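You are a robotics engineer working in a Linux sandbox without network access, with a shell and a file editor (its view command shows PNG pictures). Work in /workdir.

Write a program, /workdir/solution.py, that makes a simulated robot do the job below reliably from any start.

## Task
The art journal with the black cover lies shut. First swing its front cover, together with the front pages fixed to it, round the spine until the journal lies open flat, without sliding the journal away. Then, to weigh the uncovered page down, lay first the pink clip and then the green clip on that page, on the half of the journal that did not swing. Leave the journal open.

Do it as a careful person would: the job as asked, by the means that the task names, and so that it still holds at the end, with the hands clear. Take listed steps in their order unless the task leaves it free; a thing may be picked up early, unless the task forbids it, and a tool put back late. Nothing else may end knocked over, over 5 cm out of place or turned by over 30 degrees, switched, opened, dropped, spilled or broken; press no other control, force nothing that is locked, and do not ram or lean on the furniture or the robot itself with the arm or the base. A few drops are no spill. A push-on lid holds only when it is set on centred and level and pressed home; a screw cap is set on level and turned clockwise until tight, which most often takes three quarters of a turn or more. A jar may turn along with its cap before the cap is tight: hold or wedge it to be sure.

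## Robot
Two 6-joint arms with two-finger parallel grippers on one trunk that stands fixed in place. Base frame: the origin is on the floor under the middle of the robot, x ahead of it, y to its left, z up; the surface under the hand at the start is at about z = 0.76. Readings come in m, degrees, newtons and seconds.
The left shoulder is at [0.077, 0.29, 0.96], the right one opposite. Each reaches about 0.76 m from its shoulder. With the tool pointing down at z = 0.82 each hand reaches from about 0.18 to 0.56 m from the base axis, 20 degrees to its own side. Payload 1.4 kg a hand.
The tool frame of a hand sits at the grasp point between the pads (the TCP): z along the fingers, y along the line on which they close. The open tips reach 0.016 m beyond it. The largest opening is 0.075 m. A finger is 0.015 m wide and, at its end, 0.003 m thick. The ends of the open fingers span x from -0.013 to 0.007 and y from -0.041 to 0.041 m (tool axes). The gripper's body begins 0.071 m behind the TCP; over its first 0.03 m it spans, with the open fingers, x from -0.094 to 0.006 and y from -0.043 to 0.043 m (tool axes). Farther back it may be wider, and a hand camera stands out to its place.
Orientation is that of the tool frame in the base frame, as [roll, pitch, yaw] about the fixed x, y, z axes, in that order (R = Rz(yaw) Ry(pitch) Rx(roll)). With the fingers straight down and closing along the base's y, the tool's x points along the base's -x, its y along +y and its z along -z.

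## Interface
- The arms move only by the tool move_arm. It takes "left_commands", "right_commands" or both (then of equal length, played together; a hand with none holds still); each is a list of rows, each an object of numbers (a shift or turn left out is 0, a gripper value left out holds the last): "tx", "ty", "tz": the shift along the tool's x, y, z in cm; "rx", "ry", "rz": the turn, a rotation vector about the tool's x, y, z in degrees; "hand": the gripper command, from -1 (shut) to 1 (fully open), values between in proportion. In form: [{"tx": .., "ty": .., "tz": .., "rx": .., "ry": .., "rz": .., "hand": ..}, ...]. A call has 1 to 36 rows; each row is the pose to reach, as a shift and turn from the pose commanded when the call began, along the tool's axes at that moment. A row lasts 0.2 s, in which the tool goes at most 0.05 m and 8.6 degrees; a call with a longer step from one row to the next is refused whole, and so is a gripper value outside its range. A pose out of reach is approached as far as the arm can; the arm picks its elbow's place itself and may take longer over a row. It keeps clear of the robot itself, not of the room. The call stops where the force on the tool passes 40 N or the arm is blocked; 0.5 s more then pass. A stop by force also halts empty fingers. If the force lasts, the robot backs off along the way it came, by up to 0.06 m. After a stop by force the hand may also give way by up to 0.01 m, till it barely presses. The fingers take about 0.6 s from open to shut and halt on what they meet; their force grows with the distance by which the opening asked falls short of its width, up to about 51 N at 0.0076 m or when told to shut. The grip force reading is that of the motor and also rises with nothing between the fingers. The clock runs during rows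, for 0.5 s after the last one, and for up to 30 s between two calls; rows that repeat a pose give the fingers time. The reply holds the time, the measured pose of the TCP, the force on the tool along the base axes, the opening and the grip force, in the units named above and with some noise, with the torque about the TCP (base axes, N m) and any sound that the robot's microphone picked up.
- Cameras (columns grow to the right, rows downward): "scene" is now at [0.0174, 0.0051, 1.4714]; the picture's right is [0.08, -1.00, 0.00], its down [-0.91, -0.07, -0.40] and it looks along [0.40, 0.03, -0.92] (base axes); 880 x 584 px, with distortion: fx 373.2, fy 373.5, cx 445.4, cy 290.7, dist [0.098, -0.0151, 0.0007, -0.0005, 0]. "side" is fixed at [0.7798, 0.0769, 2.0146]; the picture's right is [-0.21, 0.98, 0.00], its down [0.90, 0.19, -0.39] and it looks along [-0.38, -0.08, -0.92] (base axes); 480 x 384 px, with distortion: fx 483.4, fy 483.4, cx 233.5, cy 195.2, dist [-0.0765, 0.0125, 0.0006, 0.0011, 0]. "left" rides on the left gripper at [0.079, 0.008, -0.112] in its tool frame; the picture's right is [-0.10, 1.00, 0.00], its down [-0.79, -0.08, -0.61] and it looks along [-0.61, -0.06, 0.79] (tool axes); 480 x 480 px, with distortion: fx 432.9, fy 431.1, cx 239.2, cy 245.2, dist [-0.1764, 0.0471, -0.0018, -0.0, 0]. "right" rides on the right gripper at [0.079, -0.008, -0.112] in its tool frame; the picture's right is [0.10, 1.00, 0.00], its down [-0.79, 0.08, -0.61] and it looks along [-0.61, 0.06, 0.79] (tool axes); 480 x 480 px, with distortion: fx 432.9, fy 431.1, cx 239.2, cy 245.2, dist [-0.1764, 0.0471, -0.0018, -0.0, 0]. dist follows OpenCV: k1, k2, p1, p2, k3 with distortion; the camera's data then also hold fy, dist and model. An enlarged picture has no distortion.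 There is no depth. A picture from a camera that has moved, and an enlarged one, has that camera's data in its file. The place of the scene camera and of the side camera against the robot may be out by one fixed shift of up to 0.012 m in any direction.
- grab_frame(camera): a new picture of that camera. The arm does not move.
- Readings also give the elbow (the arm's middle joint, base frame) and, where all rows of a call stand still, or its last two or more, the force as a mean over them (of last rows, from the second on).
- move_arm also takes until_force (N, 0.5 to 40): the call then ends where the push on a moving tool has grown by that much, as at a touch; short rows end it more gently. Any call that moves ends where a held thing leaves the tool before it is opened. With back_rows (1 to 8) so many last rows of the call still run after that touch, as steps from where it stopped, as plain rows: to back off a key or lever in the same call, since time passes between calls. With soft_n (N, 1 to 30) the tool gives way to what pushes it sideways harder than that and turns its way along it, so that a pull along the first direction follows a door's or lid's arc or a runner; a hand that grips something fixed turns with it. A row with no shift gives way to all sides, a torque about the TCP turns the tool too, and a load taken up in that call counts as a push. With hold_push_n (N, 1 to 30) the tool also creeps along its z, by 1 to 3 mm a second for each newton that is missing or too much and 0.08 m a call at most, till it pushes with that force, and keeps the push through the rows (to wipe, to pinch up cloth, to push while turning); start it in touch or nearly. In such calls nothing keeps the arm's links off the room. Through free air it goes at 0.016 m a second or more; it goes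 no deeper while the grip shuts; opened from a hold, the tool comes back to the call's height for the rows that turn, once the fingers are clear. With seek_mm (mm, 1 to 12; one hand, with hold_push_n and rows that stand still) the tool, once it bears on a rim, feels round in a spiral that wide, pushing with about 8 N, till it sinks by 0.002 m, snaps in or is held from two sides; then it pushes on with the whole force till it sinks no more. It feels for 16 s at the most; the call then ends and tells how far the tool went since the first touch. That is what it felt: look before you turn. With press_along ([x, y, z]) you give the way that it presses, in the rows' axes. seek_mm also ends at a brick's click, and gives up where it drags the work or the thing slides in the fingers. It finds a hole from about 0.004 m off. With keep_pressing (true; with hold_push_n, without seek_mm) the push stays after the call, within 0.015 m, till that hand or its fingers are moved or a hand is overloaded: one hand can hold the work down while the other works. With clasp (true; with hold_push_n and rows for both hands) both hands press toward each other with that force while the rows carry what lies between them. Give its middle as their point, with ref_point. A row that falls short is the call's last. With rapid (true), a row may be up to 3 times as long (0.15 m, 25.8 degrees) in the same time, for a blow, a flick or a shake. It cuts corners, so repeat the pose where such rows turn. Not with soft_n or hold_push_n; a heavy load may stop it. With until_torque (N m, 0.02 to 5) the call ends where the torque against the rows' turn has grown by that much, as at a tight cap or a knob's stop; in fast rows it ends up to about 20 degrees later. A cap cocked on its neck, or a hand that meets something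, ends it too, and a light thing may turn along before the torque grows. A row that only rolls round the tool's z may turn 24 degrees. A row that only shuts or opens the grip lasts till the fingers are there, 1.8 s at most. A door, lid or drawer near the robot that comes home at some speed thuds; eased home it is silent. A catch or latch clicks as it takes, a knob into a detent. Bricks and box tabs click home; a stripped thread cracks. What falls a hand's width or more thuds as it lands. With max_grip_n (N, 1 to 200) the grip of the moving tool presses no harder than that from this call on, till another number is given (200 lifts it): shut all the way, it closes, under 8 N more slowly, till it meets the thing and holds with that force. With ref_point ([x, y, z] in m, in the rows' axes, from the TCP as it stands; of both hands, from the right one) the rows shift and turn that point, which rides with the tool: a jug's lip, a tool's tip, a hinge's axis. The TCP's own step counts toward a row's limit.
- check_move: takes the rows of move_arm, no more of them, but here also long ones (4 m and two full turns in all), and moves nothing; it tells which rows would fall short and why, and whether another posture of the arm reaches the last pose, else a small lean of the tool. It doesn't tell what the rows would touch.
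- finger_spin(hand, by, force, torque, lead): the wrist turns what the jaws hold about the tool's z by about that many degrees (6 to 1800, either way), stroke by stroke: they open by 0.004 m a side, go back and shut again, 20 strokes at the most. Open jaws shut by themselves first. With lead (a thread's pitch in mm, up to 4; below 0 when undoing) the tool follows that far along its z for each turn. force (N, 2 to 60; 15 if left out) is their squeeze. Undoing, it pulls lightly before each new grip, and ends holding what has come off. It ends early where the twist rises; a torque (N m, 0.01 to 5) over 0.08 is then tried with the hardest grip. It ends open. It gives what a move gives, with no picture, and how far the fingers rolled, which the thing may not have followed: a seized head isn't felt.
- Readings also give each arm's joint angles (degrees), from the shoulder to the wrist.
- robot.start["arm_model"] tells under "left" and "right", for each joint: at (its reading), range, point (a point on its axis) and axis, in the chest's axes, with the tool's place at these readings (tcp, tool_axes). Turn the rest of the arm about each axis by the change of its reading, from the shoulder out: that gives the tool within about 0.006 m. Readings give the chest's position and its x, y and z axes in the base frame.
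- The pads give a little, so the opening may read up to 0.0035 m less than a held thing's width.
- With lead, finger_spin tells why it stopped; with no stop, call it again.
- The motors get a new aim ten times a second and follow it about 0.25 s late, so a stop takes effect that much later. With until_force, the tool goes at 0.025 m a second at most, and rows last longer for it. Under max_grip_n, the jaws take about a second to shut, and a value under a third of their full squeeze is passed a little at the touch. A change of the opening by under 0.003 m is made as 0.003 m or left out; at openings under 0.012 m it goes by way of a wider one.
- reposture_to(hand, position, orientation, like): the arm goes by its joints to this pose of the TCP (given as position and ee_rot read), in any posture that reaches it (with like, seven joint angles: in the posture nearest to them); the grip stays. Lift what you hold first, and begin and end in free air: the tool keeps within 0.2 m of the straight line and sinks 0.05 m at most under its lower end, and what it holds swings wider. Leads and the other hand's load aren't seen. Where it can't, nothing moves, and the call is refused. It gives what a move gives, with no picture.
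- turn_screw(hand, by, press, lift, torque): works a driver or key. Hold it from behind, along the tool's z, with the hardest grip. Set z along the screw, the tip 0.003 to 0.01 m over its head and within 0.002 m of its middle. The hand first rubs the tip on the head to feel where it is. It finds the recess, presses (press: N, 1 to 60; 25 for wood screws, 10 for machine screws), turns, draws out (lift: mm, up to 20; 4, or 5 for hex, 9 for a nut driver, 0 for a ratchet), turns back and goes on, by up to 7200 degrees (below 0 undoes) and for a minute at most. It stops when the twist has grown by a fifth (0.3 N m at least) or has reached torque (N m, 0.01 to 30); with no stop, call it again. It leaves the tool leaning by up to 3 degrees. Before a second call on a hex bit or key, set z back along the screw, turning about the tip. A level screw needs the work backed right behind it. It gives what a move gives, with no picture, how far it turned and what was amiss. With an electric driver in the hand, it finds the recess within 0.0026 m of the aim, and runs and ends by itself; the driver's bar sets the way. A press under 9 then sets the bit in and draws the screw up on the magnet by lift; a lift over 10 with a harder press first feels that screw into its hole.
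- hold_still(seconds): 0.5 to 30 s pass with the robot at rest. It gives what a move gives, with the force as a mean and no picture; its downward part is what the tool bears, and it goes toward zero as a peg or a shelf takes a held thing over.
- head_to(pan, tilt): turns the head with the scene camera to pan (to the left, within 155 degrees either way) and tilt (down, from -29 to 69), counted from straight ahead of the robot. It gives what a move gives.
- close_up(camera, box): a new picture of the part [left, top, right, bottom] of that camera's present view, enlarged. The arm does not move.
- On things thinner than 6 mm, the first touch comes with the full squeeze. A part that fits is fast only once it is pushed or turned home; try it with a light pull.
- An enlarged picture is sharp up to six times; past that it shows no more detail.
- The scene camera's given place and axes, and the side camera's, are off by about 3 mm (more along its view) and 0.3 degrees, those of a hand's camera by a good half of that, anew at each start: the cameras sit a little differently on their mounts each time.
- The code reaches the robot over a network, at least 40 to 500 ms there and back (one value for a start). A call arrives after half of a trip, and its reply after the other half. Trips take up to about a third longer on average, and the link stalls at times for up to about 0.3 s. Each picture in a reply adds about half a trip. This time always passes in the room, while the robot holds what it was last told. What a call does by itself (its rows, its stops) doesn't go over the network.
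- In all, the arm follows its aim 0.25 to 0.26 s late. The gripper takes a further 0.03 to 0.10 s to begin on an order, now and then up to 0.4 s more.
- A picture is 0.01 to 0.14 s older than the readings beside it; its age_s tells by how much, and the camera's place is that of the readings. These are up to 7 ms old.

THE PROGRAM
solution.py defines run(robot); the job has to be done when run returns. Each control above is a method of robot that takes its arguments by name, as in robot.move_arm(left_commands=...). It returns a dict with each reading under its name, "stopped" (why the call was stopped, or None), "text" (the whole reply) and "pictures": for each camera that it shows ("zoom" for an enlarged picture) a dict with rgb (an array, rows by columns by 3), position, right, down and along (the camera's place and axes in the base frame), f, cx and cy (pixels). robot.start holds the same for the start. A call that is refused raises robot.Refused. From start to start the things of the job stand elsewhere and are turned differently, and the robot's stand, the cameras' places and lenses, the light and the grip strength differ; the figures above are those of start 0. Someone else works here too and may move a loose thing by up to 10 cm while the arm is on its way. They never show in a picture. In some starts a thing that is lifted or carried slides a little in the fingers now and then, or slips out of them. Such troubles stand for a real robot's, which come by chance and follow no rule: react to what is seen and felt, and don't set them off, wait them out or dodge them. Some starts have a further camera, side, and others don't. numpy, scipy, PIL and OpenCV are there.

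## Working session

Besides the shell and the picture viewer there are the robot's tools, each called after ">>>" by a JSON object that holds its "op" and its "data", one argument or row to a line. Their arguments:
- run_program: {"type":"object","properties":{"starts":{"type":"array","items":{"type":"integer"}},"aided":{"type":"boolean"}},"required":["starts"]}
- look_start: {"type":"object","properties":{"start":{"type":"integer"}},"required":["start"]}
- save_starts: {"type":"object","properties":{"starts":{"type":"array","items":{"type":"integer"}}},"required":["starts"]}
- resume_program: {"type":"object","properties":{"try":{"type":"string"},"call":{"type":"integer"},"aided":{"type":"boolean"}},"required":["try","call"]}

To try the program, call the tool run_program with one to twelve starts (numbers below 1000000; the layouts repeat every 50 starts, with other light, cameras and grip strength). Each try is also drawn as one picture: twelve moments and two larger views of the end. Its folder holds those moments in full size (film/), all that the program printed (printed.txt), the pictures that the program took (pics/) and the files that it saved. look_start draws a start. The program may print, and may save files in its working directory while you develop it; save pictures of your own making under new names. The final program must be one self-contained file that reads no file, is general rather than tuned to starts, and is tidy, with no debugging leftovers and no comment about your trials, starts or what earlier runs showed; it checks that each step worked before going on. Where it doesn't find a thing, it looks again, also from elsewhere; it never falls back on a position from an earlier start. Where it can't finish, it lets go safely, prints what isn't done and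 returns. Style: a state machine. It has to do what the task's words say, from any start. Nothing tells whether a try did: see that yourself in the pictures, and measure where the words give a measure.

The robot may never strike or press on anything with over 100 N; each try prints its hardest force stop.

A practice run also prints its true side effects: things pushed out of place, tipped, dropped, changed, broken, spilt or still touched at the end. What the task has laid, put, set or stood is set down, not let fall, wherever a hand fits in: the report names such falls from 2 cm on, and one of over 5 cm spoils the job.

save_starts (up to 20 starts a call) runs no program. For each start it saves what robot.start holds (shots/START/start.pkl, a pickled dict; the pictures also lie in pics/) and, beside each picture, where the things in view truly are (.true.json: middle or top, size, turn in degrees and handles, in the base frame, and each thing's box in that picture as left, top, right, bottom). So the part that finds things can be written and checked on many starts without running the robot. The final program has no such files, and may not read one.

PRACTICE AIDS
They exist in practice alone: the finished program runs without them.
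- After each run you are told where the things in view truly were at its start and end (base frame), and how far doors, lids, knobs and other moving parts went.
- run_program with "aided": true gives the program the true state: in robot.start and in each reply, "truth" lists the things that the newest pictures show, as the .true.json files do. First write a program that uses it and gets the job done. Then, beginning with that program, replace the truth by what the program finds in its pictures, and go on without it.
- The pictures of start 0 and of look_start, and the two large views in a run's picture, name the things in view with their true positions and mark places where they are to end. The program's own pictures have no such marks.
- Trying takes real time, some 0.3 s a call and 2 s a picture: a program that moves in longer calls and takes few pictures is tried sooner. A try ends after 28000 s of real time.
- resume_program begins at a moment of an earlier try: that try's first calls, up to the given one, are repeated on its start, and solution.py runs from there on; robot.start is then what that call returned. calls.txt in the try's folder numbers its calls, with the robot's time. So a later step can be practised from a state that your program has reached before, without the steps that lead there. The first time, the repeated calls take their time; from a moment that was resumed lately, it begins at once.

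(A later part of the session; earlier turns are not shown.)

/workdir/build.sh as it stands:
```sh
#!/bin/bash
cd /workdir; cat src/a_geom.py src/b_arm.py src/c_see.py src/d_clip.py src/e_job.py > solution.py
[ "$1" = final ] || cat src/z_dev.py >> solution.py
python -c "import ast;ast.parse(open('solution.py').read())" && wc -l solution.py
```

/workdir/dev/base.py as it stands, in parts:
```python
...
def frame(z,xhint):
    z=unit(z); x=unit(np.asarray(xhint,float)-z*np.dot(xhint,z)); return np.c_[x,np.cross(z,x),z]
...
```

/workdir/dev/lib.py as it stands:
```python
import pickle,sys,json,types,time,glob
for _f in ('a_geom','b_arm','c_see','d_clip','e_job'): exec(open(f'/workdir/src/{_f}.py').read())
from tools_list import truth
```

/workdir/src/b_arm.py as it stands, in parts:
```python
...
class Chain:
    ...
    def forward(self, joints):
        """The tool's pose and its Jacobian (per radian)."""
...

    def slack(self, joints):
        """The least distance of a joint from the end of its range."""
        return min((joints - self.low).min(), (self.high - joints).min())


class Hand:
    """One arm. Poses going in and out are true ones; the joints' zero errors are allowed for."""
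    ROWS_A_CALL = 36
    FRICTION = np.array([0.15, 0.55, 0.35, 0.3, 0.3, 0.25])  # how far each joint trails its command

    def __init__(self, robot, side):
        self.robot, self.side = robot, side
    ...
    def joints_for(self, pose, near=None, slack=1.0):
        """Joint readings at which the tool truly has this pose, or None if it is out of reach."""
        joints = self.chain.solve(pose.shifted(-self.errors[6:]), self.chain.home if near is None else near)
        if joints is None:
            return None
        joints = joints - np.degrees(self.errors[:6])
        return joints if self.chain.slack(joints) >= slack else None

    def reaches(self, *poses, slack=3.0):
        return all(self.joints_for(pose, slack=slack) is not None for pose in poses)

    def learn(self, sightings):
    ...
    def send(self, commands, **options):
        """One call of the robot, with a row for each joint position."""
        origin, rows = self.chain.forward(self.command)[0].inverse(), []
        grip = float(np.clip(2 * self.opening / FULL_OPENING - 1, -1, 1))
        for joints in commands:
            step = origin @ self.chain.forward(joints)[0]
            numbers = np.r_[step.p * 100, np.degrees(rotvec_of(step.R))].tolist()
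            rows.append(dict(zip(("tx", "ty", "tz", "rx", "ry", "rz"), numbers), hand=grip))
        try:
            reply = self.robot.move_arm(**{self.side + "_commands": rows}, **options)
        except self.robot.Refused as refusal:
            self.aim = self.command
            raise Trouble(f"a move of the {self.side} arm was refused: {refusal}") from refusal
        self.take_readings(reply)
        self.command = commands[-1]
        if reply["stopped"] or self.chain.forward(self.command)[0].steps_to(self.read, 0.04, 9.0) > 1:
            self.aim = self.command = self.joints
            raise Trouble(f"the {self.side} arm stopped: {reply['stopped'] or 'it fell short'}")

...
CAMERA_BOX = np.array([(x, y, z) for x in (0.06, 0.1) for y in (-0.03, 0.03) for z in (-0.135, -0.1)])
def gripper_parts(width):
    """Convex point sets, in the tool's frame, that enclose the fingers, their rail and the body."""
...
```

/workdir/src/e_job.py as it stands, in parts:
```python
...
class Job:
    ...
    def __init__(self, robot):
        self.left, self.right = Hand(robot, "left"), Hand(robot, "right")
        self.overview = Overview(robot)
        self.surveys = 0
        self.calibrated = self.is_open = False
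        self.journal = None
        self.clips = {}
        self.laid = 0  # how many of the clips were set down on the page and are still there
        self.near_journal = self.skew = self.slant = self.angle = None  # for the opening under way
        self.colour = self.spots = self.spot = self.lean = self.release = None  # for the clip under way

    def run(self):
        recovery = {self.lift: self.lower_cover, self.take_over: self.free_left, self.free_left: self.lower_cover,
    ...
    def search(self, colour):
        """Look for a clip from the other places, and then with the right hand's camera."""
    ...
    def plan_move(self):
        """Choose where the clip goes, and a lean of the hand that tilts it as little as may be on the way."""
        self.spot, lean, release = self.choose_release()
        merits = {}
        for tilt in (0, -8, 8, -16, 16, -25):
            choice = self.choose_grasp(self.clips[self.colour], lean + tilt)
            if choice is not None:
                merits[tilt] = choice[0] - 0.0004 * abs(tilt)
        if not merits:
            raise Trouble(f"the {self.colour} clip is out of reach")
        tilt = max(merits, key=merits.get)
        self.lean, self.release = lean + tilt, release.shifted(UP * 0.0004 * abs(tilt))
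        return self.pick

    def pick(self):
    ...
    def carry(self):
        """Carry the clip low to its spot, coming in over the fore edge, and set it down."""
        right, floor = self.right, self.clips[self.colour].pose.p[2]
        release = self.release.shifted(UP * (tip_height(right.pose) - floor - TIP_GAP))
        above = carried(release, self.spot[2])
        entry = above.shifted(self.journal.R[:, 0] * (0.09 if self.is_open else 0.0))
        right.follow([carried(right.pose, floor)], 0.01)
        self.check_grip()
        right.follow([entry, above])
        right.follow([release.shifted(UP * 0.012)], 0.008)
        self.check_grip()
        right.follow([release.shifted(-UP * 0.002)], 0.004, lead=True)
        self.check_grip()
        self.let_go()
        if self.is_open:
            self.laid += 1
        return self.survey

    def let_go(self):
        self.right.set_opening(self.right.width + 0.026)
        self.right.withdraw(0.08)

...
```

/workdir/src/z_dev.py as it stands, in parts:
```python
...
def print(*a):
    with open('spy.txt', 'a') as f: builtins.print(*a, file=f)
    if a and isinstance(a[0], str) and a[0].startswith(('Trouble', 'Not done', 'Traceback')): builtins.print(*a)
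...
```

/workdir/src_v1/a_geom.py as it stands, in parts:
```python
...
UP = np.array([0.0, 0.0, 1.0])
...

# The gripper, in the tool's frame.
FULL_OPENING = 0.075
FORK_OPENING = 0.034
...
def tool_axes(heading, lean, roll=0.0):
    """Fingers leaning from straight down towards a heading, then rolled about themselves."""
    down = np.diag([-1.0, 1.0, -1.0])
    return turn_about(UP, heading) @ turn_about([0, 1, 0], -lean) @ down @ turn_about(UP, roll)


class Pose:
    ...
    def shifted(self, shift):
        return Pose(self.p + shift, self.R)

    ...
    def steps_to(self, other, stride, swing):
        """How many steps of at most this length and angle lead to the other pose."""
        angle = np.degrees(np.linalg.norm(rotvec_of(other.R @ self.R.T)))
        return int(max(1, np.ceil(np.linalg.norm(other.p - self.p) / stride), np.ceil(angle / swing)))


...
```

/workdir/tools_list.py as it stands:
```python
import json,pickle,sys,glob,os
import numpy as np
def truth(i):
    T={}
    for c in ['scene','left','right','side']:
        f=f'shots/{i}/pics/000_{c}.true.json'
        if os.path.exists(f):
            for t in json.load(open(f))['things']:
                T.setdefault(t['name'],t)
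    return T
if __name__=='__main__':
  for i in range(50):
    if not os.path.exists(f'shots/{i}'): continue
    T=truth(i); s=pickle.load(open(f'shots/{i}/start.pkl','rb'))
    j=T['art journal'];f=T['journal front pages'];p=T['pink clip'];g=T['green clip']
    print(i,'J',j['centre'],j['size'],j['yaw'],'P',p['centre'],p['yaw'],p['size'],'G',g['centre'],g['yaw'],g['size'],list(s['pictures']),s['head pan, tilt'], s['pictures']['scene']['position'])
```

```bash
cd /workdir; head -c 1500 runs/015_start0/printed.txt; echo; cat > dev/t9.py <<'E'
exec(open('/workdir/dev/lib.py').read())
import re
out=pickle.load(open('runs/015_start0/body.pkl','rb'))
s=pickle.load(open('shots/0/start.pkl','rb')); h=Hand(types.SimpleNamespace(start=s),'right')
print(h.mount.p, h.base)
for y,z,hd,lean,xs,t in out:
    m=re.search(r'row (\d+): ([^;]*);',t)
    mine=[x for x in xs if not h.reaches(Pose([x,y,z],tool_axes(hd,lean)))]
    if not m: print(y,z,hd,lean,'ok',mine[:1]); continue
    x=xs[int(m.group(1))-1]; P=Pose([x,y,z],tool_axes(hd,lean))
    print(y,z,hd,lean,round(x,2),'mine',np.round(mine[:1],2),m.group(2)[:24],'cam',P([0.079,-0.008,-0.112]).round(3),'wrist',P([0,0,-0.2]).round(3))
E
python dev/t9.py
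```

```text
{'stopped': None, 'text': "right hand would fall short: row 21, 22, 23, 24, 25, 26, 27 (row 21: the arm would meet the robot's body; short by 0.011 m and 0.0 degrees; no clear posture reaches the last pose from here)", 'right hand would fall short': "row 21, 22, 23, 24, 25, 26, 27 (row 21: the arm would meet the robot's body; short by 0.011 m and 0.0 degrees; no clear posture reaches the last pose from here)", 'truth': [{'name': 'journal front pages', 'centre': [0.508, 0.035, 0.777], 'handles': [[0.427, 0.023, 0.776]], 'moves': 'turns', 'axis': [-0.72, 0.7, -0.02], 'pivot': [0.556, 0.084, 0.774], 'now': -0.0, 'shut_open': [0.0, 183.0]}, {'name': 'pink clip', 'centre': [0.316, -0.235, 0.768], 'size': [0.062, 0.018, 0.016], 'yaw': 152.0, 'tilt': 0, 'foot_top_z': [0.76, 0.776]}, {'name': 'art journal', 'centre': [0.51, 0.033, 0.767], 'size': [0.137, 0.22, 0.011], 'yaw': -134.0, 'tilt': 1, 'foot_top_z': [0.76, 0.774]}, {'name': 'green clip', 'centre': [0.298, -0.018, 0.768], 'size': [0.062, 0.018, 0.016], 'yaw': -119.0, 'tilt': 0, 'foot_top_z': [0.76, 0.776]}, {'name': 'pink clip jaw', 'centre': [0.313, -0.234, 0.778], 'handles': [[0.334, -0.245, 0.79]], 'moves': 'turns', 'axis': [0.47, 0.88, 0.0], 'pivot': [0.321, -0.238, 0.775], 'now': -0.0, 'shut_open': [0.0, 34.0]}, {'name': 'green clip jaw', 'centre': [0.296, -0.02, 0.778], 'handles': [[0.307, 0.0, 0.79]], 'moves': 'turns', 'axis': [-0.88, 0.48, 0.0], 'pivot': [0.301, -0.012, 0.775], 'now': -0.0, 'shut_open': [0.0, 34.0]}, {
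[ 0.08016468 -0.00727056 -0.1118913 ] [ 0.05996  -0.299888  0.9191  ]
-0.36 0.78 -45 0 0.2 mine [] the arm would meet the r cam [ 0.138 -0.31   0.892] wrist [ 0.2  -0.36  0.98]
-0.36 0.78 -45 15 0.23 mine [0.15] the arm would meet the r cam [ 0.15  -0.291  0.868] wrist [ 0.193 -0.323  0.973]
-0.36 0.78 -45 30 0.28 mine [0.22] the arm would meet the r cam [ 0.186 -0.278  0.837] wrist [ 0.209 -0.289  0.953]
-0.36 0.78 0 0 0.18 mine [] the arm would meet the r cam [ 0.101 -0.368  0.892] wrist [ 0.18 -0.36  0.98]
-0.36 0.78 0 15 0.27 mine [0.15] the arm would meet the r cam [ 0.165 -0.368  0.868] wrist [ 0.218 -0.36   0.973]
-0.36 0.78 0 30 0.31 mine [0.22] the arm would meet the r cam [ 0.186 -0.368  0.837] wrist [ 0.21  -0.36   0.953]
-0.36 0.78 45 0 0.21 mine [] the arm would meet the r cam [ 0.16  -0.422  0.892] wrist [ 0.21 -0.36  0.98]
-0.36 0.78 45 15 0.22 mine [] the arm would meet the r cam [ 0.151 -0.44   0.868] wrist [ 0.183 -0.397  0.973]
-0.36 0.78 45 30 0.23 mine [] the arm would meet the r cam [ 0.148 -0.454  0.837] wrist [ 0.159 -0.431  0.953]
-0.36 0.83 -45 0 0.2 mine [] the arm would meet the r cam [ 0.138 -0.31   0.942] wrist [ 0.2  -0.36  1.03]
-0.36 0.83 -45 15 0.21 mine [] the arm would meet the r cam [ 0.13  -0.291  0.918] wrist [ 0.173 -0.323  1.023]
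-0.36 0.83 -45 30 0.21 mine [] the arm would meet the r cam [ 0.116 -0.278  0.887] wrist [ 0.139 -0.289  1.003]
-0.36 0.83 0 0 0.17 mine [] the arm would meet the r cam [ 0.091 -0.368  0.942] wrist [ 0.17 -0.36  1.03]
-0.36 0.83 0 15 0.18 mine [] the arm would meet the r cam [ 0.075 -0.368  0.918] wrist [ 0.128 -0.36   1.023]
-0.36 0.83 0 30 0.24 mine [] the arm would meet the r cam [ 0.116 -0.368  0.887] wrist [ 0.14  -0.36   1.003]
-0.36 0.83 45 0 0.2 mine [] the arm would meet the r cam [ 0.15  -0.422  0.942] wrist [ 0.2  -0.36  1.03]
-0.36 0.83 45 15 0.2 mine [] the arm would meet the r cam [ 0.131 -0.44   0.918] wrist [ 0.163 -0.397  1.023]
-0.36 0.83 45 30 0.21 mine [] the arm would meet the r cam [ 0.128 -0.454  0.887] wrist [ 0.139 -0.431  1.003]
-0.36 0.88 -45 0 0.19 mine [] the arm would meet the r cam [ 0.128 -0.31   0.992] wrist [ 0.19 -0.36  1.08]
-0.36 0.88 -45 15 0.22 mine [] the arm would meet the r cam [ 0.14  -0.291  0.968] wrist [ 0.183 -0.323  1.073]
-0.36 0.88 -45 30 0.23 mine [] the arm would meet the r cam [ 0.136 -0.278  0.937] wrist [ 0.159 -0.289  1.053]
-0.36 0.88 0 0 ok []
-0.36 0.88 0 15 0.19 mine [] the arm would meet the r cam [ 0.085 -0.368  0.968] wrist [ 0.138 -0.36   1.073]
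-0.36 0.88 0 30 0.21 mine [] the arm would meet the r cam [ 0.086 -0.368  0.937] wrist [ 0.11  -0.36   1.053]
-0.36 0.88 45 0 0.16 mine [] the arm would meet the r cam [ 0.11  -0.422  0.992] wrist [ 0.16 -0.36  1.08]
-0.36 0.88 45 15 0.17 mine [] the arm would meet the r cam [ 0.101 -0.44   0.968] wrist [ 0.133 -0.397  1.073]
-0.36 0.88 45 30 0.17 mine [] the arm would meet the r cam [ 0.088 -0.454  0.937] wrist [ 0.099 -0.431  1.053]
-0.29 0.78 -45 0 0.2 mine [] the arm would meet the r cam [ 0.138 -0.24   0.892] wrist [ 0.2  -0.29  0.98]
-0.29 0.78 -45 15 0.23 mine [0.16] the arm would meet the r cam [ 0.15  -0.221  0.868] wrist [ 0.193 -0.253  0.973]
-0.29 0.78 -45 30 0.28 mine [0.2] the arm would meet the r cam [ 0.186 -0.208  0.837] wrist [ 0.209 -0.219  0.953]
-0.29 0.78 0 0 0.19 mine [] the arm would meet the r cam [ 0.111 -0.298  0.892] wrist [ 0.19 -0.29  0.98]
-0.29 0.78 0 15 0.26 mine [0.17] the arm would meet the r cam [ 0.155 -0.298  0.868] wrist [ 0.208 -0.29   0.973]
-0.29 0.78 0 30 0.31 mine [0.24] the arm would meet the r cam [ 0.186 -0.298  0.837] wrist [ 0.21  -0.29   0.953]
-0.29 0.78 45 0 0.21 mine [] the arm would meet the r cam [ 0.16  -0.352  0.892] wrist [ 0.21 -0.29  0.98]
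-0.29 0.78 45 15 0.23 mine [0.16] the arm would meet the r cam [ 0.161 -0.37   0.868] wrist [ 0.193 -0.327  0.973]
-0.29 0.78 45 30 0.26 mine [0.21] the arm would meet the r cam [ 0.178 -0.384  0.837] wrist [ 0.189 -0.361  0.953]
-0.29 0.83 -45 0 0.2 mine [] the arm would meet the r cam [ 0.138 -0.24   0.942] wrist [ 0.2  -0.29  1.03]
-0.29 0.83 -45 15 0.2 mine [] the arm would meet the r cam [ 0.12  -0.221  0.918] wrist [ 0.163 -0.253  1.023]
-0.29 0.83 -45 30 0.21 mine [] the arm would meet the r cam [ 0.116 -0.208  0.887] wrist [ 0.139 -0.219  1.003]
-0.29 0.83 0 0 0.22 mine [] the arm would meet the r cam [ 0.141 -0.298  0.942] wrist [ 0.22 -0.29  1.03]
-0.29 0.83 0 15 0.24 mine [] the arm would meet the r cam [ 0.135 -0.298  0.918] wrist [ 0.188 -0.29   1.023]
-0.29 0.83 0 30 0.24 mine [] the arm would meet the r cam [ 0.116 -0.298  0.887] wrist [ 0.14  -0.29   1.003]
-0.29 0.83 45 0 0.2 mine [] the arm would meet the r cam [ 0.15  -0.352  0.942] wrist [ 0.2  -0.29  1.03]
-0.29 0.83 45 15 0.2 mine [] the arm would meet the r cam [ 0.131 -0.37   0.918] wrist [ 0.163 -0.327  1.023]
-0.29 0.83 45 30 0.21 mine [] the arm would meet the r cam [ 0.128 -0.384  0.887] wrist [ 0.139 -0.361  1.003]
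-0.29 0.88 -45 0 0.16 mine [] the arm would meet the r cam [ 0.098 -0.24   0.992] wrist [ 0.16 -0.29  1.08]
-0.29 0.88 -45 15 0.18 mine [] the arm would meet the r cam [ 0.1   -0.221  0.968] wrist [ 0.143 -0.253  1.073]
-0.29 0.88 -45 30 0.18 mine [] the arm would meet the r cam [ 0.086 -0.208  0.937] wrist [ 0.109 -0.219  1.053]
-0.29 0.88 0 0 0.21 mine [] the arm would meet the r cam [ 0.131 -0.298  0.992] wrist [ 0.21 -0.29  1.08]
-0.29 0.88 0 15 0.25 mine [] the arm would meet the r cam [ 0.145 -0.298  0.968] wrist [ 0.198 -0.29   1.073]
-0.29 0.88 0 30 0.27 mine [] the arm would meet the r cam [ 0.146 -0.298  0.937] wrist [ 0.17  -0.29   1.053]
-0.29 0.88 45 0 0.15 mine [] the arm would meet the r cam [ 0.1   -0.352  0.992] wrist [ 0.15 -0.29  1.08]
-0.29 0.88 45 15 0.16 mine [] the arm would meet the r cam [ 0.091 -0.37   0.968] wrist [ 0.123 -0.327  1.073]
-0.29 0.88 45 30 0.17 mine [] the arm would meet the r cam [ 0.088 -0.384  0.937] wrist [ 0.099 -0.361  1.053]
-0.22 0.78 -45 0 0.2 mine [] the arm would meet the r cam [ 0.138 -0.17   0.892] wrist [ 0.2  -0.22  0.98]
-0.22 0.78 -45 15 0.23 mine [] the arm would meet the r cam [ 0.15  -0.151  0.868] wrist [ 0.193 -0.183  0.973]
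-0.22 0.78 -45 30 0.28 mine [] the arm would meet the r cam [ 0.186 -0.138  0.837] wrist [ 0.209 -0.149  0.953]
-0.22 0.78 0 0 0.17 mine [] the arm would meet the r cam [ 0.091 -0.228  0.892] wrist [ 0.17 -0.22  0.98]
-0.22 0.78 0 15 0.26 mine [] the arm would meet the r cam [ 0.155 -0.228  0.868] wrist [ 0.208 -0.22   0.973]
-0.22 0.78 0 30 0.31 mine [0.21] the arm would meet the r cam [ 0.186 -0.228  0.837] wrist [ 0.21  -0.22   0.953]
-0.22 0.78 45 0 0.21 mine [] the arm would meet the r cam [ 0.16  -0.282  0.892] wrist [ 0.21 -0.22  0.98]
-0.22 0.78 45 15 0.23 mine [0.14] the arm would meet the r cam [ 0.161 -0.3    0.868] wrist [ 0.193 -0.257  0.973]
-0.22 0.78 45 30 0.26 mine [0.22] the arm would meet the r cam [ 0.178 -0.314  0.837] wrist [ 0.189 -0.291  0.953]
-0.22 0.83 -45 0 0.2 mine [] the arm would meet the r cam [ 0.138 -0.17   0.942] wrist [ 0.2  -0.22  1.03]
-0.22 0.83 -45 15 0.2 mine [] the arm would meet the r cam [ 0.12  -0.151  0.918] wrist [ 0.163 -0.183  1.023]
-0.22 0.83 -45 30 0.21 mine [] the arm would meet the r cam [ 0.116 -0.138  0.887] wrist [ 0.139 -0.149  1.003]
-0.22 0.83 0 0 0.16 mine [] the arm would meet the r cam [ 0.081 -0.228  0.942] wrist [ 0.16 -0.22  1.03]
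-0.22 0.83 0 15 0.17 mine [] the arm would meet the r cam [ 0.065 -0.228  0.918] wrist [ 0.118 -0.22   1.023]
-0.22 0.83 0 30 0.24 mine [] the arm would meet the r cam [ 0.116 -0.228  0.887] wrist [ 0.14  -0.22   1.003]
-0.22 0.83 45 0 0.2 mine [] the arm would meet the r cam [ 0.15  -0.282  0.942] wrist [ 0.2  -0.22  1.03]
-0.22 0.83 45 15 0.2 mine [] the arm would meet the r cam [ 0.131 -0.3    0.918] wrist [ 0.163 -0.257  1.023]
-0.22 0.83 45 30 0.21 mine [] the arm would meet the r cam [ 0.128 -0.314  0.887] wrist [ 0.139 -0.291  1.003]
-0.22 0.88 -45 0 0.16 mine [] the arm would meet the r cam [ 0.098 -0.17   0.992] wrist [ 0.16 -0.22  1.08]
-0.22 0.88 -45 15 0.16 mine [] the arm would meet the r cam [ 0.08  -0.151  0.968] wrist [ 0.123 -0.183  1.073]
-0.22 0.88 -45 30 0.16 mine [] the arm would meet the r cam [ 0.066 -0.138  0.937] wrist [ 0.089 -0.149  1.053]
-0.22 0.88 0 0 ok []
-0.22 0.88 0 15 0.18 mine [] the arm would meet the r cam [ 0.075 -0.228  0.968] wrist [ 0.128 -0.22   1.073]
-0.22 0.88 0 30 0.22 mine [] the arm would meet the r cam [ 0.096 -0.228  0.937] wrist [ 0.12  -0.22   1.053]
-0.22 0.88 45 0 0.18 mine [] the arm would meet the r cam [ 0.13  -0.282  0.992] wrist [ 0.18 -0.22  1.08]
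-0.22 0.88 45 15 0.2 mine [] the arm would meet the r cam [ 0.131 -0.3    0.968] wrist [ 0.163 -0.257  1.073]
-0.22 0.88 45 30 0.21 mine [] the arm would meet the r cam [ 0.128 -0.314  0.937] wrist [ 0.139 -0.291  1.053]
-0.15 0.78 -45 0 0.2 mine [] the arm would meet the r cam [ 0.138 -0.1    0.892] wrist [ 0.2  -0.15  0.98]
-0.15 0.78 -45 15 0.23 mine [] the arm would meet the r cam [ 0.15  -0.081  0.868] wrist [ 0.193 -0.113  0.973]
-0.15 0.78 -45 30 0.28 mine [0.16] the arm would meet the r cam [ 0.186 -0.068  0.837] wrist [ 0.209 -0.079  0.953]
-0.15 0.78 0 0 0.16 mine [] the arm would meet the r cam [ 0.081 -0.158  0.892] wrist [ 0.16 -0.15  0.98]
-0.15 0.78 0 15 0.25 mine [] the arm would meet the r cam [ 0.145 -0.158  0.868] wrist [ 0.198 -0.15   0.973]
-0.15 0.78 0 30 0.31 mine [] the arm would meet the r cam [ 0.186 -0.158  0.837] wrist [ 0.21  -0.15   0.953]
-0.15 0.78 45 0 0.21 mine [] the arm would meet the r cam [ 0.16  -0.212  0.892] wrist [ 0.21 -0.15  0.98]
-0.15 0.78 45 15 0.23 mine [] the arm would meet the r cam [ 0.161 -0.23   0.868] wrist [ 0.193 -0.187  0.973]
-0.15 0.78 45 30 0.26 mine [0.16] the arm would meet the r cam [ 0.178 -0.244  0.837] wrist [ 0.189 -0.221  0.953]
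-0.15 0.83 -45 0 0.2 mine [] the arm would meet the r cam [ 0.138 -0.1    0.942] wrist [ 0.2  -0.15  1.03]
-0.15 0.83 -45 15 0.2 mine [] the arm would meet the r cam [ 0.12  -0.081  0.918] wrist [ 0.163 -0.113  1.023]
-0.15 0.83 -45 30 0.21 mine [0.16] the arm would meet the r cam [ 0.116 -0.068  0.887] wrist [ 0.139 -0.079  1.003]
-0.15 0.83 0 0 0.16 mine [] the arm would meet the r cam [ 0.081 -0.158  0.942] wrist [ 0.16 -0.15  1.03]
-0.15 0.83 0 15 0.17 mine [] the arm would meet the r cam [ 0.065 -0.158  0.918] wrist [ 0.118 -0.15   1.023]
-0.15 0.83 0 30 0.18 mine [] the arm would meet the r cam [ 0.056 -0.158  0.887] wrist [ 0.08  -0.15   1.003]
-0.15 0.83 45 0 0.2 mine [] the arm would meet the r cam [ 0.15  -0.212  0.942] wrist [ 0.2  -0.15  1.03]
-0.15 0.83 45 15 0.2 mine [] the arm would meet the r cam [ 0.131 -0.23   0.918] wrist [ 0.163 -0.187  1.023]
-0.15 0.83 45 30 0.21 mine [] the arm would meet the r cam [ 0.128 -0.244  0.887] wrist [ 0.139 -0.221  1.003]
-0.15 0.88 -45 0 ok []
-0.15 0.88 -45 15 ok []
-0.15 0.88 -45 30 0.15 mine [0.16] joint 6 at its end (1 is cam [ 0.056 -0.068  0.937] wrist [ 0.079 -0.079  1.053]
-0.15 0.88 0 0 ok []
-0.15 0.88 0 15 ok []
-0.15 0.88 0 30 ok []
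-0.15 0.88 45 0 ok []
-0.15 0.88 45 15 0.18 mine [] the arm would meet the r cam [ 0.111 -0.23   0.968] wrist [ 0.143 -0.187  1.073]
-0.15 0.88 45 30 0.21 mine [] the arm would meet the r cam [ 0.128 -0.244  0.937] wrist [ 0.139 -0.221  1.053]
-0.05 0.78 -45 0 0.2 mine [] the arm would meet the r cam [0.138 0.    0.892] wrist [ 0.2  -0.05  0.98]
-0.05 0.78 -45 15 0.23 mine [0.15] the arm would meet the r cam [0.15  0.019 0.868] wrist [ 0.193 -0.013  0.973]
-0.05 0.78 -45 30 0.28 mine [0.21] the arm would meet the r cam [0.186 0.032 0.837] wrist [0.209 0.021 0.953]
-0.05 0.78 0 0 0.16 mine [] the arm would meet the r cam [ 0.081 -0.058  0.892] wrist [ 0.16 -0.05  0.98]
-0.05 0.78 0 15 0.26 mine [] the arm would meet the r cam [ 0.155 -0.058  0.868] wrist [ 0.208 -0.05   0.973]
-0.05 0.78 0 30 0.31 mine [] the arm would meet the r cam [ 0.186 -0.058  0.837] wrist [ 0.21  -0.05   0.953]
-0.05 0.78 45 0 0.21 mine [] the arm would meet the r cam [ 0.16  -0.112  0.892] wrist [ 0.21 -0.05  0.98]
-0.05 0.78 45 15 0.23 mine [] the arm would meet the r cam [ 0.161 -0.13   0.868] wrist [ 0.193 -0.087  0.973]
-0.05 0.78 45 30 0.26 mine [] the arm would meet the r cam [ 0.178 -0.144  0.837] wrist [ 0.189 -0.121  0.953]
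-0.05 0.83 -45 0 0.2 mine [] the arm would meet the r cam [0.138 0.    0.942] wrist [ 0.2  -0.05  1.03]
-0.05 0.83 -45 15 0.2 mine [0.15] the arm would meet the r cam [0.12  0.019 0.918] wrist [ 0.163 -0.013  1.023]
-0.05 0.83 -45 30 0.21 mine [0.21] the arm would meet the r cam [0.116 0.032 0.887] wrist [0.139 0.021 1.003]
-0.05 0.83 0 0 0.16 mine [] the arm would meet the r cam [ 0.081 -0.058  0.942] wrist [ 0.16 -0.05  1.03]
-0.05 0.83 0 15 0.17 mine [] the arm would meet the r cam [ 0.065 -0.058  0.918] wrist [ 0.118 -0.05   1.023]
-0.05 0.83 0 30 0.18 mine [] the arm would meet the r cam [ 0.056 -0.058  0.887] wrist [ 0.08  -0.05   1.003]
-0.05 0.83 45 0 0.2 mine [] the arm would meet the r cam [ 0.15  -0.112  0.942] wrist [ 0.2  -0.05  1.03]
-0.05 0.83 45 15 0.2 mine [] the arm would meet the r cam [ 0.131 -0.13   0.918] wrist [ 0.163 -0.087  1.023]
-0.05 0.83 45 30 0.21 mine [] the arm would meet the r cam [ 0.128 -0.144  0.887] wrist [ 0.139 -0.121  1.003]
-0.05 0.88 -45 0 ok []
-0.05 0.88 -45 15 ok [np.float64(0.1499999999999998)]
-0.05 0.88 -45 30 0.38 mine [0.21] the arm would meet the o cam [0.286 0.032 0.937] wrist [0.309 0.021 1.053]
-0.05 0.88 0 0 ok []
-0.05 0.88 0 15 ok []
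-0.05 0.88 0 30 ok []
-0.05 0.88 45 0 0.32 mine [] the arm would meet the o cam [ 0.27  -0.112  0.992] wrist [ 0.32 -0.05  1.08]
-0.05 0.88 45 15 ok []
-0.05 0.88 45 30 ok []
```

```bash
cd /workdir; python - <<'E'
import re
p='src/b_arm.py'; s=open(p).read()
s=s.replace('''    def slack(self, joints):
        """The least distance of a joint from the end of its range."""
        return min((joints - self.low).min(), (self.high - joints).min())
''','''    def slack(self, joints):
        """The least distance of a joint from the end of its range."""
        return min((joints - self.low).min(), (self.high - joints).min())

    def clears_robot(self, joints):
        """Whether the hand keeps off the plate that bears the arms, and off this arm's foot."""
        points = self.forward(joints)[0](np.vstack(gripper_parts(0.05) + (CAMERA_BOX,)))
        at_plate = (points[:, 0] < PLATE_FRONT) & (points[:, 2] < PLATE_TOP)
        at_foot = np.linalg.norm((points - self.points[0])[:, :2], axis=1) < FOOT_RADIUS
        return not (at_plate | at_foot).any()
''')
s=s.replace('''        return all(self.joints_for(pose, slack=slack) is not None for pose in poses)
''','''        postures = (self.joints_for(pose, slack=3.0) for pose in poses)
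        return all(joints is not None and self.chain.clears_robot(joints) for joints in postures)
''').replace("def reaches(self, *poses, slack=3.0):","def reaches(self, *poses):")
s=s.replace('''        if reply["stopped"] or self.chain.forward(self.command)[0].steps_to(self.read, 0.04, 9.0) > 1:
''','''        far_off = self.chain.forward(self.command)[0].steps_to(self.read, 0.04, 9.0) > 1
        if reply["stopped"] or far_off or "out of reach" in reply["text"]:
''')
open(p,'w').write(s)
p='src/a_geom.py'; s=open(p).read()
s=s.replace('''# The gripper, in the tool's frame.
''','''# The robot's own bulk, with a margin.
PLATE_FRONT, PLATE_TOP = 0.172, 0.875
FOOT_RADIUS = 0.08

# The gripper, in the tool's frame.
''')
open(p,'w').write(s)
E
grep -n "slack=" src/*.py | grep -v dev_; cat > dev/t9.py <<'E'
exec(open('/workdir/dev/lib.py').read())
import re
out=pickle.load(open('runs/015_start0/body.pkl','rb'))
s=pickle.load(open('shots/0/start.pkl','rb')); h=Hand(types.SimpleNamespace(start=s),'right')
o=[]
for y,z,hd,lean,xs,t in out:
    m=re.search(r'row (\d+): ([^;]*);',t)
    mine=[x for x in xs if not h.reaches(Pose([x,y,z],tool_axes(hd,lean)))]+[0.1]
    x=xs[int(m.group(1))-1] if m else 0.1
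    o.append(round((mine[0]-x)*100))
    if mine[0]<x+0.005 and m: print(y,z,hd,lean,round(x,2),'mine',round(mine[0],2),m.group(2))
print(np.reshape(o,(15,9)))
E
python dev/t9.py
```

```text
src/b_arm.py:100:    def joints_for(self, pose, near=None, slack=1.0):
src/b_arm.py:109:        postures = (self.joints_for(pose, slack=3.0) for pose in poses)
src/b_arm.py:183:                joints = self.joints_for(last.towards(pose, step / count), joints, slack=-1.0)
src/b_arm.py:192:        goal = self.joints_for(pose, self.joints, slack=-1.0)
-0.36 0.83 45 0 0.2 mine 0.2 the arm would meet the robot's body
-0.36 0.83 45 15 0.2 mine 0.19 the arm would meet the robot's body
-0.29 0.83 -45 0 0.2 mine 0.2 the arm would meet the robot's body
-0.29 0.83 -45 15 0.2 mine 0.2 the arm would meet the robot's body
-0.22 0.83 -45 0 0.2 mine 0.2 the arm would meet the robot's body
-0.22 0.83 -45 15 0.2 mine 0.19 the arm would meet the robot's body
-0.15 0.83 -45 0 0.2 mine 0.2 the arm would meet the robot's body
-0.15 0.83 -45 15 0.2 mine 0.19 the arm would meet the robot's body
-0.15 0.83 0 15 0.17 mine 0.17 the arm would meet the robot's body
-0.15 0.83 45 0 0.2 mine 0.2 the arm would meet the robot's body
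-0.15 0.83 45 15 0.2 mine 0.2 the arm would meet the robot's body
-0.05 0.83 -45 0 0.2 mine 0.2 the arm would meet the robot's body
-0.05 0.83 -45 15 0.2 mine 0.19 the arm would meet the robot's body
-0.05 0.83 0 15 0.17 mine 0.17 the arm would meet the robot's body
-0.05 0.83 45 0 0.2 mine 0.2 the arm would meet the robot's body
-0.05 0.83 45 15 0.2 mine 0.19 the arm would meet the robot's body
-0.05 0.88 -45 30 0.38 mine 0.21 the arm would meet the other arm
-0.05 0.88 45 0 0.32 mine 0.2 the arm would meet the other arm
[[  3   4   2   5   2   1   1   5   7]
 [  3   4   7   6   8   6   0  -1   7]
 [  4   3   3  13   7   7   4   2   2]
 [  2   4   2   4   3   1   1   4   4]
 [  0   0   7   1   2   6   2   2   7]
 [  4   2   4   2   1   2   7   6   5]
 [  2   4   2   5   3   1   1   4   4]
 [  0  -1   7   6   8   6   2   5   7]
 [  4   3   3  12   7   5   4   5   5]
 [  2   4   2   2   4   1   1   4   4]
 [  0  -1   7   2   0  12   0   0   7]
 [ 10   9   4   8   7   7  10   2   3]
 [  2   4   2   2   3   1   1   4   4]
 [  0  -1   7   2   0  12   0  -1   7]
 [ 10   9 -17   8   7   7 -12   9   9]]
```

```bash
cd /workdir; sed -i 's/PLATE_FRONT, PLATE_TOP = 0.172, 0.875/PLATE_FRONT, PLATE_TOP = 0.18, 0.875/' src/a_geom.py; python dev/t2.py; time python dev/fuzz.py "range(300)"
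```

```text
0 hook 0 25 None views 4 4 | pink lean 18 op 0.044 room 97 spot [82. 40.] | green lean 15 op 0.044 room 66 spot [ 82. -40.] 1.2
1 hook 0 25 None views 4 4 | pink lean 33 op 0.044 room 26 spot [82. 40.] | green lean 30 op 0.044 room 113 spot [ 82. -40.] 1.1
2 plan_move None None green views 3 4 | pink lean 24 op 0.044 room 48 spot [82. 40.] | green lean 18 op 0.044 room 19 spot [ 82. -40.] 0.9
3 hook 0 25 None views 3 4 | pink lean 24 op 0.044 room 36 spot [82. 40.] | green lean 18 op 0.044 room 79 spot [ 82. -40.] 1.1
4 hook 0 25 None views 4 4 | pink lean 15 op 0.044 room 76 spot [82. 40.] | green lean 15 op 0.044 room 9 spot [ 82. -40.] 0.9
5 hook 0 25 None views 4 4 | pink lean 18 op 0.044 room 6 spot [82. 40.] | green lean 15 op 0.044 room 106 spot [ 82. -40.] 0.8
6 hook 0 25 None views 4 4 | pink lean 33 op 0.044 room 80 spot [82. 40.] | green lean 30 op 0.044 room 82 spot [ 82. -40.] 1.2
7 hook 0 25 None views 4 3 | pink lean 30 op 0.044 room 61 spot [82. 40.] | green lean 27 op 0.044 room 80 spot [ 82. -40.] 1.1
8 hook 0 25 None views 4 4 | pink lean 21 op 0.044 room 63 spot [82. 40.] | green lean 15 op 0.044 room 94 spot [ 82. -40.] 1.0
9 plan_move None None green views 4 4 | pink lean 21 op 0.044 room 48 spot [82. 40.] | green lean 15 op 0.034 room 1 spot [ 82. -40.] 0.9
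10 hook -15 25 None views 4 4 | pink lean 24 op 0.044 room 72 spot [82. 40.] | green lean 21 op 0.044 room 31 spot [ 82. -40.] 1.0
11 hook 0 25 None views 4 4 | pink lean 15 op 0.044 room 33 spot [82. 40.] | green lean 15 op 0.044 room 88 spot [ 82. -40.] 1.1
12 hook 0 25 None views 4 4 | pink lean 18 op 0.044 room 10 spot [82. 40.] | green lean 15 op 0.044 room 92 spot [ 82. -40.] 0.9
13 hook -15 25 None views 4 4 | pink lean 15 op 0.044 room 46 spot [82. 40.] | green lean 15 op 0.044 room 40 spot [ 82. -40.] 1.1
14 hook 0 25 None views 4 4 | pink lean 21 op 0.044 room 40 spot [82. 40.] | green lean 15 op 0.044 room 50 spot [ 82. -40.] 1.0
15 hook 0 25 None views 3 4 | pink lean 24 op 0.044 room 53 spot [82. 40.] | green lean 18 op 0.044 room 97 spot [ 82. -40.] 1.3
16 plan_move None None green views 4 4 | pink lean 16 op 0.044 room 87 spot [82. 40.] | green lean 21 op 0.044 room 21 spot [ 82. -40.] 1.4
17 hook 0 25 None views 3 4 | pink lean 24 op 0.044 room 32 spot [82. 40.] | green lean 18 op 0.044 room 85 spot [ 82. -40.] 1.2
18 plan_move None None pink views 4 4 | pink lean 21 op 0.044 room 39 spot [82. 40.] | green lean 15 op 0.044 room 108 spot [ 82. -40.] 1.0
19 hook -15 25 None views 3 4 | pink lean 15 op 0.044 room 44 spot [82. 40.] | green lean 15 op 0.044 room 58 spot [ 82. -40.] 1.0
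20 plan_move None None green views 3 4 | pink lean 15 op 0.044 room 25 spot [82. 40.] | green lean 15 op 0.044 room 56 spot [ 82. -40.] 1.1
21 plan_move None None green views 4 4 | pink lean 15 op 0.044 room 48 spot [82. 40.] | green lean 15 op 0.044 room 7 spot [ 82. -40.] 1.1
22 plan_move None None green views 4 4 | pink lean 21 op 0.044 room 16 spot [82. 40.] | green lean 15 op 0.044 room 23 spot [ 82. -40.] 1.4
23 hook 0 25 None views 4 3 | pink lean 30 op 0.044 room 92 spot [82. 40.] | green lean 27 op 0.044 room 10 spot [ 82. -40.] 1.1
24 plan_move None None green views 4 4 | pink lean 15 op 0.044 room 66 spot [82. 40.] | green lean 15 op 0.044 room 23 spot [ 82. -40.] 1.0
25 hook 0 25 None views 4 4 | pink lean 21 op 0.044 room 50 spot [82. 40.] | green lean 15 op 0.044 room 40 spot [ 82. -40.] 1.4
26 hook 0 25 None views 4 3 | pink lean 30 op 0.044 room 57 spot [82. 40.] | green lean 27 op 0.044 room 111 spot [ 82. -40.] 1.2
27 plan_move None None pink views 4 4 | pink lean 21 op 0.044 room 36 spot [82. 40.] | green lean 15 op 0.044 room 12 spot [ 82. -40.] 1.4
28 hook 0 25 None views 3 4 | pink lean 15 op 0.044 room 67 spot [82. 40.] | green lean 15 op 0.044 room 31 spot [ 82. -40.] 0.9
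29 plan_move None None green views 4 3 | pink lean 30 op 0.044 room 41 spot [82. 40.] | green lean 27 op 0.044 room 29 spot [ 82. -40.] 1.0
24 plan the pink clip is out of reach clip [ 0.201 -0.254  0.76 ] -102 J [ 0.437 -0.048 -0.014] lean None
174 plan the pink clip is out of reach clip [ 0.215 -0.33   0.76 ] -99 J [ 0.48   0.016 -0.014] lean None
282 plan the pink clip is out of reach clip [ 0.188 -0.17   0.76 ] 30 J [ 0.437 -0.067 -0.014] lean None
real	2m3.510s
user	4m1.393s
sys	0m1.250s
```

```bash
cd /workdir; python - <<'E'
p='src/e_job.py'; s=open(p).read()
s=s.replace('''        self.colour = self.spots = self.spot = self.lean = self.release = None  # for the clip under way
''','''        self.colour = self.spots = self.spot = self.lean = self.release = None  # for the clip under way
        self.leans_tried = []
''')
s=s.replace('''                merits[tilt] = choice[0] - 0.0004 * abs(tilt)
''','''                merits[tilt] = choice[0] - 0.0004 * abs(tilt) - 0.002 * self.leans_tried.count(lean + tilt)
''')
s=s.replace('''        self.lean, self.release = lean + tilt, release.shifted(UP * 0.0004 * abs(tilt))
''','''        self.lean, self.release = lean + tilt, release.shifted(UP * 0.0004 * abs(tilt))
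        self.leans_tried.append(self.lean)
''')
s=s.replace('''        self.let_go()
        if self.is_open:
''','''        self.let_go()
        self.leans_tried.clear()
        if self.is_open:
''')
open(p,'w').write(s)
E
./build.sh
```

```text
1217 solution.py
```

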